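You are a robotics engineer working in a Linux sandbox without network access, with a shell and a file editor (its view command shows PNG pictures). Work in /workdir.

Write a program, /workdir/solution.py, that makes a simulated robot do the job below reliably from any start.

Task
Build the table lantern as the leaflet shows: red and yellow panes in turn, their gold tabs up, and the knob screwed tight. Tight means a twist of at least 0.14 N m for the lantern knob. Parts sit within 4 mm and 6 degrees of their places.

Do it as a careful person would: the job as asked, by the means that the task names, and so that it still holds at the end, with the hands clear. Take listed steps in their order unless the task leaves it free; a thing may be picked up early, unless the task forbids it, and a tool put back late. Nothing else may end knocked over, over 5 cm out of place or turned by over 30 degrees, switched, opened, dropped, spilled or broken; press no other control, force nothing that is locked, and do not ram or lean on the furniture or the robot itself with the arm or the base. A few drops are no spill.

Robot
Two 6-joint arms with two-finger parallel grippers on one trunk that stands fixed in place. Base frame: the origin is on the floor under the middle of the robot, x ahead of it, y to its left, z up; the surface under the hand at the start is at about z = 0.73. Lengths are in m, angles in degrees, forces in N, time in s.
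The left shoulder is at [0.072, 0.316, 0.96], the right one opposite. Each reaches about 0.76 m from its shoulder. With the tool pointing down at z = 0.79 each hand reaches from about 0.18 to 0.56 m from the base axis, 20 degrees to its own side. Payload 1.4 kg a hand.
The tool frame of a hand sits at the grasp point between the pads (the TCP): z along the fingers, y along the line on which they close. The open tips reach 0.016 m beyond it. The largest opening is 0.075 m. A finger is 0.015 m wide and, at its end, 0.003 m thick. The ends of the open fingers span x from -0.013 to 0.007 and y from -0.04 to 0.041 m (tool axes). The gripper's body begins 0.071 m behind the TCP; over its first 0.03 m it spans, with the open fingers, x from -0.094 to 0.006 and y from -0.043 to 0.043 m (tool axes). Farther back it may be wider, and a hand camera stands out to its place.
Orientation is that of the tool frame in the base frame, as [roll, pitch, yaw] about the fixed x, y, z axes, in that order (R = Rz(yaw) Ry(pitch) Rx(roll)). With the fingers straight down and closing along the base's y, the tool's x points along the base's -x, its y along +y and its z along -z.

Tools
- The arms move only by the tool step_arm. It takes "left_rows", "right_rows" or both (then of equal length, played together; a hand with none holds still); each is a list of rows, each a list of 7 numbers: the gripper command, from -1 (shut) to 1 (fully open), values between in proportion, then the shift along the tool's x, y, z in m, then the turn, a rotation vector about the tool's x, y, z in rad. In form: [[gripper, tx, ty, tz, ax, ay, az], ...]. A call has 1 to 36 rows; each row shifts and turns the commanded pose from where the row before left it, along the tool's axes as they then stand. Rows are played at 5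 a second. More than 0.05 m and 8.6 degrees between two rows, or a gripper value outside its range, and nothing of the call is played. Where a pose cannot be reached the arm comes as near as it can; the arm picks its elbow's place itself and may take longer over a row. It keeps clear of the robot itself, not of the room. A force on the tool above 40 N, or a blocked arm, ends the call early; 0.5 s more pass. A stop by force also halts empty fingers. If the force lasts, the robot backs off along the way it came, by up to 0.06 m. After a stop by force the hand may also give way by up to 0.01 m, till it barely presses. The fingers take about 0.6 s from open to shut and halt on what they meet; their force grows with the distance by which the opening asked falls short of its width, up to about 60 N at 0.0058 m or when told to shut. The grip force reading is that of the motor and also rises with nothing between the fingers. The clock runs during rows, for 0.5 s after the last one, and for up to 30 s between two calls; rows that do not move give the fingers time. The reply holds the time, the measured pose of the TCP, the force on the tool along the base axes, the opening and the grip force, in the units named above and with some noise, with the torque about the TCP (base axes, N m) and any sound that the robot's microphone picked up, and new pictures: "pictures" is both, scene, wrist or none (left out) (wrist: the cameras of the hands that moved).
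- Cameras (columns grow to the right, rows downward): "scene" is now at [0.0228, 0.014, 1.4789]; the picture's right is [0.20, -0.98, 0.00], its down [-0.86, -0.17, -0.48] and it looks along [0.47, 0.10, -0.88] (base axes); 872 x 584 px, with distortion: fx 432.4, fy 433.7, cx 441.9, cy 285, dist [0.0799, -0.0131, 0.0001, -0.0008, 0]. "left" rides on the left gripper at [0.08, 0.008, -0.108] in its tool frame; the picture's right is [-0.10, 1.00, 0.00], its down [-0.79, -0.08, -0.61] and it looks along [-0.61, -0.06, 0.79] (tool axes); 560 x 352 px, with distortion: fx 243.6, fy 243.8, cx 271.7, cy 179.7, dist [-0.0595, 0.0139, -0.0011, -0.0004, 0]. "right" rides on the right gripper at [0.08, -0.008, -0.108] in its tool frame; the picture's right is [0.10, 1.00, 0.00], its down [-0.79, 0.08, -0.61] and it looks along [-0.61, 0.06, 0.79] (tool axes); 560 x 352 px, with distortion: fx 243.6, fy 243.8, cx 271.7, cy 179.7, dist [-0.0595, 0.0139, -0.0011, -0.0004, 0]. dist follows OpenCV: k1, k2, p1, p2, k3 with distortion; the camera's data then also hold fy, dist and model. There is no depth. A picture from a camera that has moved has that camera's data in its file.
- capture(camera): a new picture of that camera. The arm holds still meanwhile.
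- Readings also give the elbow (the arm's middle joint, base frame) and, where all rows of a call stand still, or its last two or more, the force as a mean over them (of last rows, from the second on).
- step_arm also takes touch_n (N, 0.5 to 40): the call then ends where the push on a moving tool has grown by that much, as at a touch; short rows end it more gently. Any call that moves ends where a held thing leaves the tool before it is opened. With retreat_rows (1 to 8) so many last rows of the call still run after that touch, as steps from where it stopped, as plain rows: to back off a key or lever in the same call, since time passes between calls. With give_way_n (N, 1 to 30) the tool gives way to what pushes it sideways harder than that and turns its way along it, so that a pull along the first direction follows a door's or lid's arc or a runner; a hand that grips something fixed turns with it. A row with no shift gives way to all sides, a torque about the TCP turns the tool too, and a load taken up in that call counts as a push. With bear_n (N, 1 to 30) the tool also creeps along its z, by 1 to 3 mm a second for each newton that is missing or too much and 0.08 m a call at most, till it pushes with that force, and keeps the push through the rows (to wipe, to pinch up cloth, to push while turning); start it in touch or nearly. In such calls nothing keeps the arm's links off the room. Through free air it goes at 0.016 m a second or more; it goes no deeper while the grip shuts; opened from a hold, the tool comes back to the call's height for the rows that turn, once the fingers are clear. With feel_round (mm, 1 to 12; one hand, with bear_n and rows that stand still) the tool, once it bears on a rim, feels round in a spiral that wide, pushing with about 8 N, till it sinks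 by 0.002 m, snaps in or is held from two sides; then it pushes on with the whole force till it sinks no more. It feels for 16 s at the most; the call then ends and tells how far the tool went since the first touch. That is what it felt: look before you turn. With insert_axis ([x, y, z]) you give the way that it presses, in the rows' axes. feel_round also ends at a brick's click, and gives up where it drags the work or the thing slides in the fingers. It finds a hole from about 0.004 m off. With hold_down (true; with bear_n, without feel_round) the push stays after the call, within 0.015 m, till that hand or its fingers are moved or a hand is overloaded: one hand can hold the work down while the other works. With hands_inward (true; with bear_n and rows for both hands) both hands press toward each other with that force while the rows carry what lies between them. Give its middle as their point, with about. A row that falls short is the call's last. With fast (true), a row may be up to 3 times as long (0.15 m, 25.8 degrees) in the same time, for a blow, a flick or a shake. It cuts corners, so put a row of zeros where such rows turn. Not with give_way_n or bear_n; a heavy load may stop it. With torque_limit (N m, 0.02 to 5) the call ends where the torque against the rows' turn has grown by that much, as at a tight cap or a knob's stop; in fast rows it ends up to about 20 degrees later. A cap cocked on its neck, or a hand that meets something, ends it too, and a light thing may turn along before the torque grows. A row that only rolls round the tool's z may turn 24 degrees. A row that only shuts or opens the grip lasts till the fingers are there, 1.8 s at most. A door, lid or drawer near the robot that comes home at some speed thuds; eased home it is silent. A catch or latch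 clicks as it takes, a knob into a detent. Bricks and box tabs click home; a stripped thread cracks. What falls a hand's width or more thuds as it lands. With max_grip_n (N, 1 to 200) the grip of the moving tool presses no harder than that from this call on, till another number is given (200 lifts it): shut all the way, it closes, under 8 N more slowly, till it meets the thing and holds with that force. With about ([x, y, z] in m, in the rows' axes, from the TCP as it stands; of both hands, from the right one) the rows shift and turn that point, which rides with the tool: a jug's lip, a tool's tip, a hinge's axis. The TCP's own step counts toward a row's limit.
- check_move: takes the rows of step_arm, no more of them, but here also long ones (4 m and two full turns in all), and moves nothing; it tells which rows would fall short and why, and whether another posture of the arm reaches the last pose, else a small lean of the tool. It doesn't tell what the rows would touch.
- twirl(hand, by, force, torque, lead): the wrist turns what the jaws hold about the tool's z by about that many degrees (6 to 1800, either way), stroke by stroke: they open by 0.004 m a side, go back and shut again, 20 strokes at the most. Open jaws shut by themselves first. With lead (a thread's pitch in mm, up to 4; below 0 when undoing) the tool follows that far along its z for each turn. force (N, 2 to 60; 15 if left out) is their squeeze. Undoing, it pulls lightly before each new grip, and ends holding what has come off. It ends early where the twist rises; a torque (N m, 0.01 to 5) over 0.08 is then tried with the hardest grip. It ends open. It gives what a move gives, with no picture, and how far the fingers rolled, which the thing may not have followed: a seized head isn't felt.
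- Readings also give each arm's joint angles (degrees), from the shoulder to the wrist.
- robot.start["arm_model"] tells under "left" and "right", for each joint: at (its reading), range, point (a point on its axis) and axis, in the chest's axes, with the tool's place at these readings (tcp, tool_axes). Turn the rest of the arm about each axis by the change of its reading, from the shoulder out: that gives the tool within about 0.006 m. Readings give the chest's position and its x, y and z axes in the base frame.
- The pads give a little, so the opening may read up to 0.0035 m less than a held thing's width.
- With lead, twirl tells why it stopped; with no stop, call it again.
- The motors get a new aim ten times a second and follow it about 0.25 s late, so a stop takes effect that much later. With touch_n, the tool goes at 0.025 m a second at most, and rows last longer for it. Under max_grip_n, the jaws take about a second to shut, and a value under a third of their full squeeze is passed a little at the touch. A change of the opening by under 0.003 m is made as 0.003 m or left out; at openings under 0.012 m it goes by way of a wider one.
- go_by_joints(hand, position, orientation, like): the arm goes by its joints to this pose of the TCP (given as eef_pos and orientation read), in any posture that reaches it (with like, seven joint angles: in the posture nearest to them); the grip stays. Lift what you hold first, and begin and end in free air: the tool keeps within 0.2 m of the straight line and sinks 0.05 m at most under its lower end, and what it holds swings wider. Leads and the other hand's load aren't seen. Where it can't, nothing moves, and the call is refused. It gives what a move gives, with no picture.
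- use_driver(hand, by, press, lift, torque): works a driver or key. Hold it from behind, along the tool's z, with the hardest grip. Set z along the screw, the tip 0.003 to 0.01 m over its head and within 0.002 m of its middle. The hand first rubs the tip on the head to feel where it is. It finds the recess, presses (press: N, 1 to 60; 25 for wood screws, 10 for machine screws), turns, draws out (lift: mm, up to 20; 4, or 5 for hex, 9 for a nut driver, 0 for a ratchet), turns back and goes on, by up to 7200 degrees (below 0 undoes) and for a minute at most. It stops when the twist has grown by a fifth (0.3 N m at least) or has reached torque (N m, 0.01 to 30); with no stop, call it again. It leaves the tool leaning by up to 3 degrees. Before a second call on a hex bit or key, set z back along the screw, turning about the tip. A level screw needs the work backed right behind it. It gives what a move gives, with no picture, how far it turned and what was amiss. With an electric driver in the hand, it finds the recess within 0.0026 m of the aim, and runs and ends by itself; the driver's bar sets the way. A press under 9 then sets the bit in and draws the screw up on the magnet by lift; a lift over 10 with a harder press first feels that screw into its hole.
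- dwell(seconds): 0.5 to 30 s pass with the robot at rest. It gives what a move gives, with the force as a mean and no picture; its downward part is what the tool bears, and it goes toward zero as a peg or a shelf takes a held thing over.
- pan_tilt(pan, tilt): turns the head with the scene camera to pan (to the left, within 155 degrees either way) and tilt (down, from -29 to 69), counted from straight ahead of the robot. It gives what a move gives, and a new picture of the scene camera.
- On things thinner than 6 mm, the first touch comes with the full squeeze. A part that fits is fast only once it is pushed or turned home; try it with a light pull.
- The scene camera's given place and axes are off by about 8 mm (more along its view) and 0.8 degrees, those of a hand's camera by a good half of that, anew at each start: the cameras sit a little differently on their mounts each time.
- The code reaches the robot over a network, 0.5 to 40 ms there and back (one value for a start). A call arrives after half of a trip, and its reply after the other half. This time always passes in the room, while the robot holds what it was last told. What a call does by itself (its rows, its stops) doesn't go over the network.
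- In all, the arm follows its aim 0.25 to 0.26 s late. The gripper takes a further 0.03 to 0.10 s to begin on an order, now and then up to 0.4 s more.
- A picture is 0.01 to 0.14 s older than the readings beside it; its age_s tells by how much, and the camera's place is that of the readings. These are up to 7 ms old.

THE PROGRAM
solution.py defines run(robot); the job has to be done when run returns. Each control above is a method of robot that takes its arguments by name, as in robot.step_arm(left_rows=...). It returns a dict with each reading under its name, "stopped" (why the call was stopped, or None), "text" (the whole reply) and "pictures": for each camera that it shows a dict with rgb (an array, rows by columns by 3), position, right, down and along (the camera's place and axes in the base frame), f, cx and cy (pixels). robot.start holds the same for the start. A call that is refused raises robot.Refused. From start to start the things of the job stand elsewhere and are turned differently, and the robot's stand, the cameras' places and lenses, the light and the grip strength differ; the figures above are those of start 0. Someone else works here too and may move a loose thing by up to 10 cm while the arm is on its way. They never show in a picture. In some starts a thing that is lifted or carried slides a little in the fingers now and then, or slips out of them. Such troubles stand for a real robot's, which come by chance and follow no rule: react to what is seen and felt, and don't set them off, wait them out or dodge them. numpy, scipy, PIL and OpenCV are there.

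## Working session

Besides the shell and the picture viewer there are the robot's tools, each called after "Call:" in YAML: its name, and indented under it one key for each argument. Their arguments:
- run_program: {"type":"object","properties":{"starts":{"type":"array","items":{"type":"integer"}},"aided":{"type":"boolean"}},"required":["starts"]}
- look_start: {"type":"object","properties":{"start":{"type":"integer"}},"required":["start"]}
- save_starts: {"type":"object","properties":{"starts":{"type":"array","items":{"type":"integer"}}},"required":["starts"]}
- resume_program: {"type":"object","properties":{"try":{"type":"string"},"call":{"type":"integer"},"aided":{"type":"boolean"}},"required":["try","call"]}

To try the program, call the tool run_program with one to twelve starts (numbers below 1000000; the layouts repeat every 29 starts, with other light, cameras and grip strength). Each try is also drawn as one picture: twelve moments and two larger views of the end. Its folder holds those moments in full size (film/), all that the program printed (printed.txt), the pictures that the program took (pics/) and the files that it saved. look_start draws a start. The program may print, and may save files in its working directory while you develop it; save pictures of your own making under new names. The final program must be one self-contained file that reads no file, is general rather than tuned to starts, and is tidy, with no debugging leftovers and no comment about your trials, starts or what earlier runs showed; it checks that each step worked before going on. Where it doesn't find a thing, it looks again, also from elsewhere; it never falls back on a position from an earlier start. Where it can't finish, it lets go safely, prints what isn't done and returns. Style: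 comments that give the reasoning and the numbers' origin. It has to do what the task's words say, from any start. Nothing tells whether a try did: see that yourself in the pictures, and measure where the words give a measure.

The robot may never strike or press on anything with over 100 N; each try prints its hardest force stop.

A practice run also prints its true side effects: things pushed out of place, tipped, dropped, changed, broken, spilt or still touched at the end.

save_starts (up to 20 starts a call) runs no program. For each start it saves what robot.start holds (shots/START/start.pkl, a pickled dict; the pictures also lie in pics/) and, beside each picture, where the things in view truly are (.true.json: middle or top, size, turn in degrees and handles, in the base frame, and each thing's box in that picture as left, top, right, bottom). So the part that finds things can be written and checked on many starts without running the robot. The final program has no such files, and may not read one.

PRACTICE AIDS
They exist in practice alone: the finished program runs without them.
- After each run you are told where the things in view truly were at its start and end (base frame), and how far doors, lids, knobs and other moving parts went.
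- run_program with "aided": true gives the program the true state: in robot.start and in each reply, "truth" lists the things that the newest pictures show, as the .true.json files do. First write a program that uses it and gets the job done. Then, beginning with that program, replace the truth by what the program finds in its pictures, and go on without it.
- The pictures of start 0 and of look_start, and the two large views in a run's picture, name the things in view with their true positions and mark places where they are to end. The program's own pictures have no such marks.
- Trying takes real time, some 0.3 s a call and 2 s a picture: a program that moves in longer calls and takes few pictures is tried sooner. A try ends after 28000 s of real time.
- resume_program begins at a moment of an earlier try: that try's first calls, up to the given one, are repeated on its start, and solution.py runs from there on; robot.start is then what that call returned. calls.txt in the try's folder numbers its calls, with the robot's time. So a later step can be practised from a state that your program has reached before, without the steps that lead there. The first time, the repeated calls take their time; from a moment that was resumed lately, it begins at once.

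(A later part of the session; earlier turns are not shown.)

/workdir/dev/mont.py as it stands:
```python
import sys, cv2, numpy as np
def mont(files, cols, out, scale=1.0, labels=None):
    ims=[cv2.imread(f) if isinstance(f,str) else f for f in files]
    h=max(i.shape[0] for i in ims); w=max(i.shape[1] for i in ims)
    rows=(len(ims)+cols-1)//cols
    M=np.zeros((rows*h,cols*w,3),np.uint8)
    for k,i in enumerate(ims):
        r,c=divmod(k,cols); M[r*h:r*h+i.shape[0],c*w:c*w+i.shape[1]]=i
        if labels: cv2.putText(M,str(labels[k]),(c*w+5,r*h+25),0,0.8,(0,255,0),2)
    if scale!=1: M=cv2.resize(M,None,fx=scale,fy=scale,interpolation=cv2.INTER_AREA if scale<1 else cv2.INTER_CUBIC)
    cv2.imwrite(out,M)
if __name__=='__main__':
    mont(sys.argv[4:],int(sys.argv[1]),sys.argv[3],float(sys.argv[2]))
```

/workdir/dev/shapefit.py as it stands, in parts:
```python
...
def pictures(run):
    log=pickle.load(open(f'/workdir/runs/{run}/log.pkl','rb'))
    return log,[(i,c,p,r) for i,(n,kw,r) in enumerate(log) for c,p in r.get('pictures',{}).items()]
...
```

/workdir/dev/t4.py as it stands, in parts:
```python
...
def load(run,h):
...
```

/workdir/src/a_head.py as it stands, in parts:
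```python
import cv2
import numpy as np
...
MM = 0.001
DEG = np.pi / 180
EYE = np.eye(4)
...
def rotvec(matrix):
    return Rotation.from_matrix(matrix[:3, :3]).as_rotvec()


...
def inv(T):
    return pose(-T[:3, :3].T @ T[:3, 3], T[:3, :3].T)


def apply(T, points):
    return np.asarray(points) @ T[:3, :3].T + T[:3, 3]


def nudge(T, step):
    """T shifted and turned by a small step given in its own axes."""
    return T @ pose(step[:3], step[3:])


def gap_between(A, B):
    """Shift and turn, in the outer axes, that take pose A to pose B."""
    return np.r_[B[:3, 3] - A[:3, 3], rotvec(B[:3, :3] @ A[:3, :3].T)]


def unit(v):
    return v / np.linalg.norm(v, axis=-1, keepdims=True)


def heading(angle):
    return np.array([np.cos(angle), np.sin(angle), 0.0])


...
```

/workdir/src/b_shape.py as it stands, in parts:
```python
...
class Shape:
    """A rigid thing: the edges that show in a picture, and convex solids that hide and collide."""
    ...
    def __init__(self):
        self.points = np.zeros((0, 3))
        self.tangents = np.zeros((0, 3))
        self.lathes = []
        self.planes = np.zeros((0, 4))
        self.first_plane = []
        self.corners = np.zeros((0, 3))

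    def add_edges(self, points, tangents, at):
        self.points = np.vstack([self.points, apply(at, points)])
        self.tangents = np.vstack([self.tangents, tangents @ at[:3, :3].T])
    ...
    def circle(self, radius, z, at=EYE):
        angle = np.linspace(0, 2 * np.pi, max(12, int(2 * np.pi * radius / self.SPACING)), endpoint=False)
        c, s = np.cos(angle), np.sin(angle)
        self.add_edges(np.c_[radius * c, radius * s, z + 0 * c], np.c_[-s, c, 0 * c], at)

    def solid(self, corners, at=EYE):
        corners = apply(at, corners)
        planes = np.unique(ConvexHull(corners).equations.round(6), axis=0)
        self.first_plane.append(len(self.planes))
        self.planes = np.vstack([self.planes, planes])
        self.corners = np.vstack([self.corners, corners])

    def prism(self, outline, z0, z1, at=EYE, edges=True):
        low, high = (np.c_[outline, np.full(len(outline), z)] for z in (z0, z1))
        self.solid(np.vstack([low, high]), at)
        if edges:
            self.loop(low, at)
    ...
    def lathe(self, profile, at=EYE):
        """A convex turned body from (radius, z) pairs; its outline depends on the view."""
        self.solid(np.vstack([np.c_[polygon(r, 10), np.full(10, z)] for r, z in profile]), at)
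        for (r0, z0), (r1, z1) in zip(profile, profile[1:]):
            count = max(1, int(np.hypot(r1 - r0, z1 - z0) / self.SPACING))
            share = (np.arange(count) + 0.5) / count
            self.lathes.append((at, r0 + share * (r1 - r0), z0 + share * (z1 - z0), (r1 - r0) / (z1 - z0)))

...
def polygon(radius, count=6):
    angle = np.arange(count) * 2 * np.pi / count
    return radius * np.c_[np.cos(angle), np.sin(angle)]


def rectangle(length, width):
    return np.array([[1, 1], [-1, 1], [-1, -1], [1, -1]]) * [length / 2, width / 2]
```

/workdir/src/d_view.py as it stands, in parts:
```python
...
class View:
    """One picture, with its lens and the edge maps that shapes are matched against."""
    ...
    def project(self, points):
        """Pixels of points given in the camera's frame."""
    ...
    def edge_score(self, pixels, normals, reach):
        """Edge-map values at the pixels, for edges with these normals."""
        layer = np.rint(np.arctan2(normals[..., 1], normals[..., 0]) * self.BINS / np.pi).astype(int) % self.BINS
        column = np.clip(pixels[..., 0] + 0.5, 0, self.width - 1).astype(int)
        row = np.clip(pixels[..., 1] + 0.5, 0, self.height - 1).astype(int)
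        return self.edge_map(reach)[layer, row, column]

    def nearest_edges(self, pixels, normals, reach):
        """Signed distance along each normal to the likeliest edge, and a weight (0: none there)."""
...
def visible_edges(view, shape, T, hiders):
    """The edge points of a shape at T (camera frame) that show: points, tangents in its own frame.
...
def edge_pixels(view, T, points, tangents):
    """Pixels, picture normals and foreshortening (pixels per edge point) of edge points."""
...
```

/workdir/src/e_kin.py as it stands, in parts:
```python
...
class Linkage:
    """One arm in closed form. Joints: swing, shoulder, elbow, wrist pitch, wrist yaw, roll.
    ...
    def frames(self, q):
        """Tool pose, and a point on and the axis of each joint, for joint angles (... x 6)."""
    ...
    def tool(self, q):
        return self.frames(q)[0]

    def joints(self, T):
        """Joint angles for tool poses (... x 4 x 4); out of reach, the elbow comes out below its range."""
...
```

View /workdir/view/a.png

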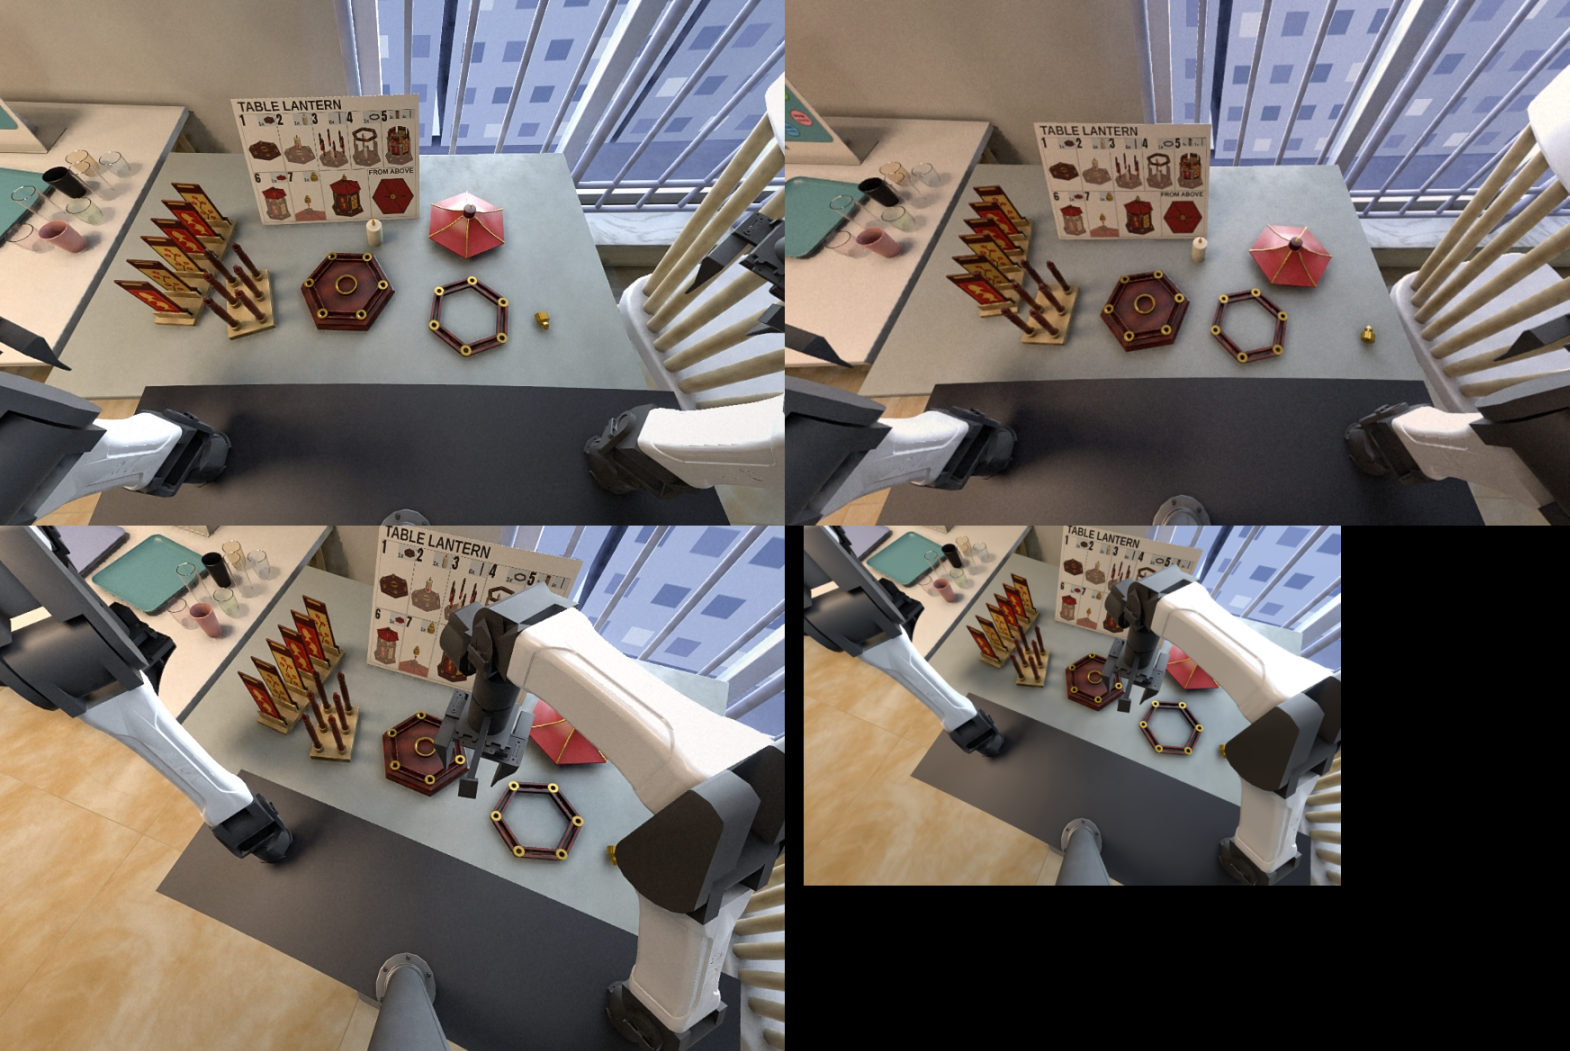

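```bash
cd /workdir && df -h . | tail -1 && python3 - <<'EOF'
import re
s=open('src/a_head.py').read()
s=s.replace('''def gap_between(A, B):''','''def step_between(A, B):
    """The step, in A's axes, that nudges A to B."""
    D = inv(A) @ B
    return np.r_[D[:3, 3], rotvec(D)]


def adjoint(T):
    """Takes a small step in T's axes to the same motion in the outer axes."""
    R = T[:3, :3]
    return np.block([[R, np.cross(T[:3, 3], R.T).T], [0 * R, R]])


def spread(shift, turn):
    """Standard deviations of a pose from mm and degrees (one number or three each)."""
    return np.r_[np.ones(3) * shift * MM, np.ones(3) * turn * DEG]


def raised(T, height):
    return pose(height * Z) @ T


def gap_between(A, B):''')
open('src/a_head.py','w').write(s)
s=open('src/b_shape.py').read()
s=s.replace('''        self.corners = np.zeros((0, 3))

''','''        self.corners = np.zeros((0, 3))
        self.skin = np.zeros((0, 3))

''')
s=s.replace('''        planes = np.unique(ConvexHull(corners).equations.round(6), axis=0)
''','''        hull = ConvexHull(corners)
        planes = np.unique(hull.equations.round(6), axis=0)
''')
s=s.replace('''        self.corners = np.vstack([self.corners, corners])
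''','''        self.corners = np.vstack([self.corners, corners])
        # Points all over the surface, one to a cell of 6 mm, stand for the solid as an obstacle.
        shares = np.array([(i, j, 24 - i - j) for i in range(25) for j in range(25 - i)]) / 24
        points = np.vstack([corners, *(shares @ corners[hull.simplices])])
        self.skin = np.vstack([self.skin, points[np.unique(points // (6 * MM), axis=0, return_index=True)[1]]])
''')
open('src/b_shape.py','w').write(s)
EOF
cat > src/c_parts.py <<'EOF'


# ---------------------------------------------------------------- the parts
# Sizes are in mm, measured in calibrated pictures. Each part's frame has z up from its bottom;
# the hexagons have a corner on x.

TABLE = 0.73
SOCKETS = [pose(85 * MM * heading(k * 60 * DEG)) for k in range(6)]
# A slot's y points outward, as a pane's does, and its x along the side.
SLOTS = [pose(73.6 * MM * heading((k * 60 + 30) * DEG), (k - 1) * 60 * DEG * Z) for k in range(6)]
COLLARS = [pose(np.array([55 * i, 27 * j, 20]) * MM) for i in (-1, 0, 1) for j in (-1, 1)]
BAYS = [pose(np.array([0, 50 * i - 125, 14]) * MM) for i in range(6)]
FLOOR, POST, PEG, CROWN, PANE = np.array([26.5, 141, 13, 12, 153]) * MM


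def mm(*values):
    return np.array(values, float) * MM


def add_rails(shape, profile, edges):
    """The pair of rails on each side of a hexagon, from (distance to the slot's middle, z) pairs."""
    for at in SLOTS:
        for side in (-1, 1):
            shape.solid(mm(*[(x, side * y, z) for y, z in profile for x in (-35, 35)]), at)
            for y, z in edges:
                shape.line(mm(-31, side * y, z), mm(31, side * y, z), at)


def foot_shape():
    shape = Shape()
    shape.prism(polygon(112 * MM), 2.3 * MM, 11.8 * MM)
    shape.prism(polygon(106.1 * MM), 16.5 * MM, 26.2 * MM)
    for radius, top, at in [(24.7, 38, EYE)] + [(11.1, 40, at) for at in SOCKETS]:
        shape.lathe(mm((radius, 26.2), (radius, top)), at)
        shape.circle(radius * MM, top * MM, at)
    add_rails(shape, [(3, 26.2), (3, 35.3), (5.8, 37.3), (8.3, 37.3), (8.3, 26.2)], [(5.8, 37.3), (8.3, 37.3), (8.3, 26.2)])
    return shape


def crown_shape():
    shape = Shape()
    for at in SOCKETS:
        shape.lathe(mm((11.1, 0), (11.1, 11.7)), at)
        for radius, z in mm((11.1, 0), (11.1, 11.7), (5.1, 11.7)):
            shape.circle(radius, z, at)
    add_rails(shape, [(3.2, 0), (3.2, 9.7), (5, 11.7), (11, 11.7), (11, 0)], [(3.2, 0), (5, 11.7), (11, 11.7), (11, 0)])
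    return shape


def candle_shape():
    shape = Shape()
    shape.lathe(mm((19, 0), (19, 70)))
    shape.circle(19 * MM, 0)
    shape.circle(19 * MM, 70 * MM)
    shape.lathe(mm((2, 74), (5, 81), (1, 94)))
    return shape


def post_shape(shape=None, at=EYE):
    shape = shape or Shape()
    for radius, low, high in [(4.5, 0, 13), (8, 13, 23), (8, 42, 99), (8, 118, 128), (4.5, 128, 141)]:
        shape.lathe(mm((radius, low), (radius, high)), at)
    for radius, z in mm((4.2, 0), (8, 13), (8, 128), (4.2, 141)):
        shape.circle(radius, z, at)
    shape.prism(polygon(7 * MM, 8), 13 * MM, 128 * MM, at, edges=False)
    return shape


def stand_shape():
    shape = Shape()
    shape.prism(rectangle(150 * MM, 95 * MM), 0, 17 * MM)
    for at in COLLARS:
        shape.lathe(mm((10.7, -3), (10.7, 14)), at)
        shape.circle(10.7 * MM, 14 * MM, at)
    return shape


def pane_shape(shape=None, at=EYE):
    shape = shape or Shape()
    shape.prism(rectangle(60 * MM, 4 * MM), 0, PANE, at)
    for y in (-2.2, 2.2):
        shape.line(mm(-17, y, 141), mm(17, y, 141), at)
        shape.line(mm(-17, y, 148), mm(17, y, 148), at)
        shape.line(mm(-26, y, 122), mm(26, y, 122), at)
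        for x in (-26, 26):
            shape.line(mm(x, y, 20), mm(x, y, 122), at)
    return shape


def rack_shape():
    shape = Shape()
    shape.prism(rectangle(84 * MM, 284 * MM), 0, 12.4 * MM)
    for at in BAYS:
        for y in (-5, 5):
            shape.prism(rectangle(73 * MM, 4 * MM), 0, 23 * MM, at @ pose(mm(0, y, 0)))
    return shape


def roof_shape():
    shape = Shape()
    shape.prism(polygon(108 * MM), 17 * MM, 20 * MM)
    shape.prism(polygon(70 * MM), 0, 17 * MM, edges=False)
    ridge = mm((108, 20), (76, 29), (46, 42), (18, 63))
    for (r0, z0), (r1, z1) in zip(ridge, ridge[1:]):
        shape.solid(np.vstack([np.c_[polygon(r), np.full(6, z - MM)] for r, z in ((r0, z0), (r1, z1))]))
        for k in range(6):
            for y in (-1.6 * MM, 1.6 * MM):
                shape.line([r0, y, z0 + MM], [r1, y, z1 + MM], pose(turn=k * 60 * DEG * Z))
    shape.lathe(mm((14.2, 63), (14.2, 84.5)))
    shape.circle(14.2 * MM, 63 * MM)
    shape.circle(14.2 * MM, 84.5 * MM)
    shape.lathe(mm((2.5, 84.5), (2.5, 99)))
    return shape


def knob_shape():
    shape = Shape()
    shape.lathe(mm((14.2, 0), (14.2, 16.5), (6.3, 22)))
    shape.lathe(mm((6.3, 22), (8.6, 28), (1.2, 38.5)))
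    shape.circle(14.2 * MM, 0)
    shape.circle(14.2 * MM, 16.5 * MM)
    return shape


@lru_cache(maxsize=None)
def jaw_shape(gap):
    """Fingers and gripper body in the tool's frame, at an opening in mm."""
    shape = Shape()
    for side in (-1, 1):
        def corners(*points):
            return mm(*[(x, side * (gap / 2 + y), z) for x, y, z in points])

        # Cross-sections: z, the far edge's x, the pad's y, the back's y. The near face is at x = 6.
        sections = [(15, -7, -0.6, 2.9), (-12.3, -31, 0.9, 7.3), (-50, -66, 3, 23.1), (-66, -80, 4, 27)]
        for pair in zip(sections, sections[1:]):
            shape.solid(corners(*[(x, y, z) for z, far, pad, back in pair for x in (6, far) for y in (pad, back)]))
        lines = [((6, 2.85, 12.8), (6, 7.3, -12.3)), ((6, 7.3, -12.3), (6, 23.1, -50))]
        if gap > 30:
            lines += [((-6.8, -0.58, 12.8), (-47, 2.1, -30)), ((6, -0.58, 12.8), (6, 3, -50))]
        for line in lines:
            shape.line(*corners(*line))
    shape.solid(mm(*[(x, y, z) for x in (-94, 7) for y in (-52, 52) for z in (-65, -100)]))
    return shape


def wrist_shape():
    """The gripper's motor and the hand camera on its stalk, in the tool's frame."""
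    shape = Shape()
    shape.prism(polygon(40 * MM, 8), -200 * MM, -100 * MM, pose(mm(-44, 0, 0)), edges=False)
    shape.prism(rectangle(46 * MM, 60 * MM), -28 * MM, 3 * MM, pose(mm(80, 0, -108), -37.6 * DEG * Y), edges=False)
    shape.solid(mm(*[(x, y, z) for x in (-10, 85) for y in (-15, 15) for z in (-115, -145)]))
    return shape


def link_shape(length, width):
    shape = Shape()
    shape.prism(polygon(width / 2, 8), -width / 2, length + width / 2, edges=False)
    return shape
EOF
sed -i 's/^import cv2$/from functools import lru_cache\n\nimport cv2/' src/a_head.py
cat > src/f_belief.py <<'EOF'


# ---------------------------------------------------------------- what is known, and how well

class Belief:
    """One Kalman filter over the errors of all things, cameras and arms.

    The readings are off by up to 6 degrees and the fits are about a millimetre wide, so every
    picture serves both to place the things in it and to calibrate the arm that took it.
    """

    SIZE = 220

    def __init__(self):
        self.cover = np.zeros((self.SIZE, self.SIZE))
        self.members = []

    def enrol(self, member, sigma):
        start = self.members[-1].block.stop if self.members else 0
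        member.block = slice(start, start + len(sigma))
        self.members.append(member)
        self.forget(member.block, sigma)

    def forget(self, block, sigma):
        self.cover[block] = self.cover[:, block] = 0
        self.loosen(block, sigma)

    def loosen(self, block, sigma):
        self.cover[block, block] += np.diag(np.square(sigma))

    def learn(self, jacobian, surprise, noise):
        shared = self.cover @ jacobian.T
        gain = np.linalg.solve(jacobian @ shared + noise, shared.T).T
        self.cover -= gain @ shared.T
        self.cover = (self.cover + self.cover.T) / 2
        for member in self.members:
            member.correct(gain[member.block] @ surprise)


class Thing:
    """A part, a holder or a camera, posed in its parent: the room (None), another thing or an arm."""

    def __init__(self, belief, name, shape=None, parent=None, T=EYE, sigma=np.zeros(6)):
        self.belief, self.name, self.shape, self.parent, self.T = belief, name, shape, parent, T
        self.slip = np.zeros(6)     # how it may be found shifted without warning
        self.lost = False
        belief.enrol(self, sigma)

    def put(self, parent, T, sigma, slip=np.zeros(6)):
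        self.parent, self.T, self.slip, self.lost = parent, T, slip, False
        self.belief.forget(self.block, sigma)

    def world(self):
        return self.parent.world() @ self.T if self.parent else self.T

    def jacobian(self):
        """Its motion in the room's axes for each error in the filter."""
        J = self.parent.jacobian() if self.parent else np.zeros((6, Belief.SIZE))
        J[:, self.block] = adjoint(self.world())
        return J

    def correct(self, step):
        self.T = nudge(self.T, step)


def edge_slopes(view, T, points, normals):
    """How far each edge point moves across its edge, in pixels, for each small step of the pose."""
    seen = apply(T, points)
    pixels = view.project(seen)
    slope = np.stack([((view.project(seen + 1e-5 * axis) - pixels) * normals).sum(axis=1) for axis in T[:3, :3].T], axis=1) / 1e-5
    return np.c_[slope, np.cross(points, slope)]


class Fit:
    """The pose of a shape in a picture, found near a forecast T whose covariance is `doubt`."""

    def __init__(self, view, shape, T, doubt, hiders):
        self.view, self.forecast = view, T
        self.doubt = doubt + np.diag(spread(0.05, 0.02) ** 2)
        self.step, self.information = np.zeros(6), np.zeros((6, 6))
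        self.share = self.length = 0.0
        points, tangents = visible_edges(view, shape, T, hiders)
        if len(points) < 15:
            return
        _, normals, lengths = edge_pixels(view, T, points, tangents)
        slopes = edge_slopes(view, T, points, normals)
        blur = np.percentile(np.sqrt(((slopes @ self.doubt) * slopes).sum(axis=1)), 90)
        if blur > 1.2:
            self.search(points, normals, lengths, blur)
            points, tangents = visible_edges(view, shape, self.pose(), hiders)
        if len(points) >= 15:
            self.refine(points, tangents)

    def pose(self):
        return nudge(self.forecast, self.step)

    def search(self, points, normals, lengths, blur):
        """Breeds random poses toward the best overlap with ever sharper edge maps."""
        random = np.random.default_rng(0)
        chosen = np.argsort(random.random(len(points)) / np.minimum(lengths, 2.5))[:240]
        points, normals = points[chosen], normals[chosen]
        root = np.linalg.cholesky(self.doubt)
        draws = random.normal(size=(int(min(400 * blur, 5000)), 6))
        draws[0] = 0
        for reach, kept in [(9, 100), (9, 60), (5, 40), (5, 30), (3, 30), (3, 20), (1, 20), (1, 10)]:
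            if reach > 1.5 * blur + 1.5:
                continue
            steps = draws @ root.T
            turned = points @ Rotation.from_rotvec(steps[:, 3:]).as_matrix().transpose(0, 2, 1)
            pixels = self.view.project(apply(self.forecast, turned + steps[:, None, :3]).astype(np.float32))
            score = self.view.edge_score(pixels, normals[None], reach).mean(axis=1) - 0.003 * (draws ** 2).sum(axis=1)
            best = draws[np.argsort(-score)[:kept]]
            a, b, c = best[random.integers(kept, size=(3, 500))]
            draws = np.vstack([best, a + 0.6 * (b - c)])
        self.step = root @ draws[0]

    def refine(self, points, tangents):
        """Draws each edge point to the nearest edge in the picture, by robust least squares."""
        prior = np.linalg.inv(self.doubt)
        for reach in (3, 2.5, 2, 2, 1.5, 1.5):
            T = self.pose()
            pixels, normals, lengths = edge_pixels(self.view, T, points, tangents)
            distance, strength = self.view.nearest_edges(pixels, normals, reach)
            slopes = edge_slopes(self.view, T, points, normals)
            lengths = np.minimum(lengths, 2.5)
            # Neighbouring points err alike, so each 2.5 pixels of edge count with an error of 1 pixel.
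            weight = strength * lengths / 2.5 / (1 + (4 * distance / reach) ** 2)
            self.information = slopes.T @ (slopes * weight[:, None])
            self.step += np.linalg.solve(self.information + prior, slopes.T @ (weight * distance) - prior @ self.step)
        self.length = lengths.sum()
        self.share = lengths[(np.abs(distance) < 0.7) & (strength > 0.2)].sum() / self.length

    def reading(self):
        """What the picture alone says: the step from the forecast, and its covariance."""
        faint = 1e-4 * np.linalg.inv(self.doubt)
        noise = np.linalg.inv(self.information + faint)
        step = self.step + noise @ np.linalg.solve(self.doubt, self.step)
        # Shading and small errors of the shapes leave this much, however many edges there are.
        return step, noise + np.diag(spread(0.3, 0.12) ** 2)
EOF
cat > src/g_arm.py <<'EOF'


# ---------------------------------------------------------------- the arms

def read_pose(reply, side):
    turn = Rotation.from_euler('xyz', reply[side + '_orientation'], degrees=True)
    return pose(reply[side + '_eef_pos'], turn.as_matrix())


class Arm:
    """An arm as it truly stands, given its readings and the errors learnt so far."""

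    # Errors of the six joints, in degrees: prior mean and spread, from fits of pictures to readings.
    # The rows multiply: 1, the gravity torque (N m), its sign, the last direction of travel, and 1
    # again for a rest that holds only while the posture changes little.
    ERRORS = np.array([[0, 0, 0, 1.5, 0, 0], [0, .047, .02, .35, .6, 0], [0, 0, 0, .1, .1, 0],
                       [-.15, -.045, 0, -.03, -.06, -.07], [0, 0, 0, 0, 0, 0]]) * DEG
    SPREADS = np.array([[.7, .7, .7, 2.2, 2.2, 2.2], [0, .03, .04, .2, .4, 0], [0, 0, 0, .1, .1, .05],
                        [.05, .04, .03, .04, .05, .06], [.08, .08, .08, .12, .15, .15]]) * DEG
    MASSES = [0, 1.3, 0.9, 0.45, 0.4, 0.7]      # kg, carried beyond each joint
    LINKS = [link_shape(0.264, 0.085), link_shape(0.252, 0.085), link_shape(0.074, 0.075)]
    WRIST = wrist_shape()

    def __init__(self, belief, start, side):
        self.belief, self.side = belief, side
        self.linkage = Linkage(start, side)
        self.base = Thing(belief, 'base', T=pose(self.linkage.base + mm(5, 0, 0), -0.6 * DEG * Y), sigma=spread([6, 4, 4], [.4, .6, .3]))
        self.errors = self.ERRORS.copy()
        belief.enrol(self, self.SPREADS.ravel())
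        self.command = read_pose(start, side)
        self.q = self.linkage.joints(self.command)
        self.gap, self.grip, self.force = start[side + '_finger_gap'], 1.0, np.zeros(3)
        self.travel = np.zeros(6)
        # How far the command has to lead a joint that moves backward or forward; refined in use.
        self.lead = np.array([[-.3, -.6, -.75, -.4, -.45, -.4], [.3, .6, .3, .4, .45, .4]]) * DEG
        mount = inv(self.command) @ View(start['pictures'][side]).read
        self.camera = Thing(belief, side, parent=self, T=mount, sigma=spread([3, 2.5, 4.5], 0.35))

    def factors(self, q, travel):
        T, points, axes = self.linkage.frames(q)
        ends = np.concatenate([points[..., 1:, :], T[..., None, :3, 3]], axis=-2)
        moments = (points + ends) / 2 * np.c_[self.MASSES]
        beyond = np.cumsum(moments[..., ::-1, :], axis=-2)[..., ::-1, :] - points * np.c_[np.cumsum(self.MASSES[::-1])[::-1]]
        torque = (np.cross(beyond, -9.81 * Z) * axes).sum(axis=-1)
        return np.stack(np.broadcast_arrays(1.0, torque, np.tanh(torque / 0.05), travel, 1.0), axis=-2)

    def bent(self, q, travel=None):
        """True joint angles for read ones."""
        return q + (self.factors(q, self.travel if travel is None else travel) * self.errors).sum(axis=-2)

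    def shift(self):
        return self.base.T @ pose(-self.linkage.base)

    def world(self, q=None):
        return self.shift() @ self.linkage.tool(self.bent(self.q if q is None else q))

    def joints_for(self, T, travel=None):
        """The readings at which the tool is truly at T (... x 4 x 4)."""
        q = true = self.linkage.joints(inv(self.shift()) @ T)
        for _ in range(2):
            q = q + true - self.bent(q, travel)
        return q

    def jacobian(self):
        _, points, axes = self.linkage.frames(self.bent(self.q))
        twists = adjoint(self.shift()) @ np.c_[np.cross(points, axes), axes].T
        J = self.base.jacobian()
        J[:, self.block] = np.hstack([twists * factor for factor in self.factors(self.q, self.travel)])
        return J

    def correct(self, step):
        self.errors += step.reshape(self.errors.shape)

    def moved(self, path):
        """Takes note of joint readings passed on the way, the last being the present one."""
        change = np.linalg.norm(path[-1] - self.q)
        for q in path:
            self.travel = np.clip(self.travel + (q - self.q) / (0.25 * DEG), -1, 1)
            self.q = q
        kept, rest = np.exp(-change / (40 * DEG)), slice(self.block.stop - 6, self.block.stop)
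        self.errors[-1] *= kept
        self.belief.cover[rest] *= kept
        self.belief.cover[:, rest] *= kept
        self.belief.loosen(rest, self.SPREADS[-1] * np.sqrt(1 - kept ** 2))

    def bodies(self, q=None, gap=None):
        """(shape, pose in the room) of the jaws, the wrist and the three links."""
        T, points, axes = self.linkage.frames(self.bent(self.q if q is None else q))
        places = [T, T]
        for a, b in zip(points[1:4], points[2:5]):
            places.append(pose(a, np.c_[np.cross(axes[1], unit(b - a)), axes[1], unit(b - a)]))
        shapes = [jaw_shape(round((self.gap if gap is None else gap) / MM)), self.WRIST] + self.LINKS
        return [(shape, self.shift() @ place) for shape, place in zip(shapes, places)]
EOF
cat > dev/lib.py <<'EOF'
import sys,pickle,glob,json,os,time
sys.path.insert(0,'/workdir/dev')
SRC=sorted(glob.glob('/workdir/src/*.py'))
for f in SRC: exec(compile(open(f).read(),f,'exec'))
from mont import mont
np.set_printoptions(precision=4,suppress=True,linewidth=190)
def draw(view,items,box=None,s=2,gamma=0.7,flip=False,hiders=(),skin=()):
    img=(255*view.rgb**gamma).astype('uint8')[...,::-1]
    x0,y0,x1,y1=box if box is not None else (0,0,view.width,view.height); x0=max(int(x0),0);y0=max(int(y0),0);x1=int(x1);y1=int(y1)
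    img=cv2.resize(img[y0:y1,x0:x1],None,fx=s,fy=s,interpolation=cv2.INTER_CUBIC)
    def dots(P,c):
        for u in (view.project(P)-[x0,y0]+0.5)*s-0.5: cv2.circle(img,(int(round(u[0]*8)),int(round(u[1]*8))),7 if s>2 else 3,c,-1,cv2.LINE_AA,3)
    for i,(sh,T) in enumerate(items):
        p,t=visible_edges(view,sh,T,[(a,b,-0.0003) for j,(a,b) in enumerate(items) if j!=i]+list(hiders))
        dots(apply(T,p),[(0,255,0),(255,255,0),(255,0,255)][i%3])
    for sh,T in skin:
        P=apply(T,sh.skin); dots(P[P[:,2]>0.03],(0,255,255))
    return img[::-1,::-1].copy() if flip else img
def shot(s): return pickle.load(open(f'/workdir/shots/{s}/start.pkl','rb'))
def shot_truth(s): return json.load(open(glob.glob(f'/workdir/shots/{s}/pics/*scene.true.json')[0]))['things']
EOF
cat > dev/r5.py <<'EOF'
exec(open('/workdir/dev/lib.py').read())
log=pickle.load(open('/workdir/runs/005_start28/log.pkl','rb'))
ims=[]
for st in (shot(0),shot(28)):
    b=Belief(); v=View(st['pictures']['scene']); A=[Arm(b,st,h) for h in ('left','right')]
    for a in A: a.errors*=0; a.base.T=pose(a.linkage.base)
    ims.append(draw(v,[],s=1.0,skin=[(sh,inv(v.read)@T) for a in A for sh,T in a.bodies()]))
    v=View(st['pictures']['left']); ims.append(draw(v,[(jaw_shape(75),inv(A[0].camera.T))],s=1.5,skin=[(jaw_shape(75),inv(A[0].camera.T))]))
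mont(ims,2,'/workdir/view/a.png')
t=time.time(); print([len(f().skin) for f in (foot_shape,crown_shape,roof_shape,post_shape,pane_shape,rack_shape)],time.time()-t)
EOF
python3 dev/r5.py
```

```text
/dev/vda        252G  1.9G   80G   3% /
[4623, 936, 5339, 453, 564, 2350] 0.24534130096435547
```

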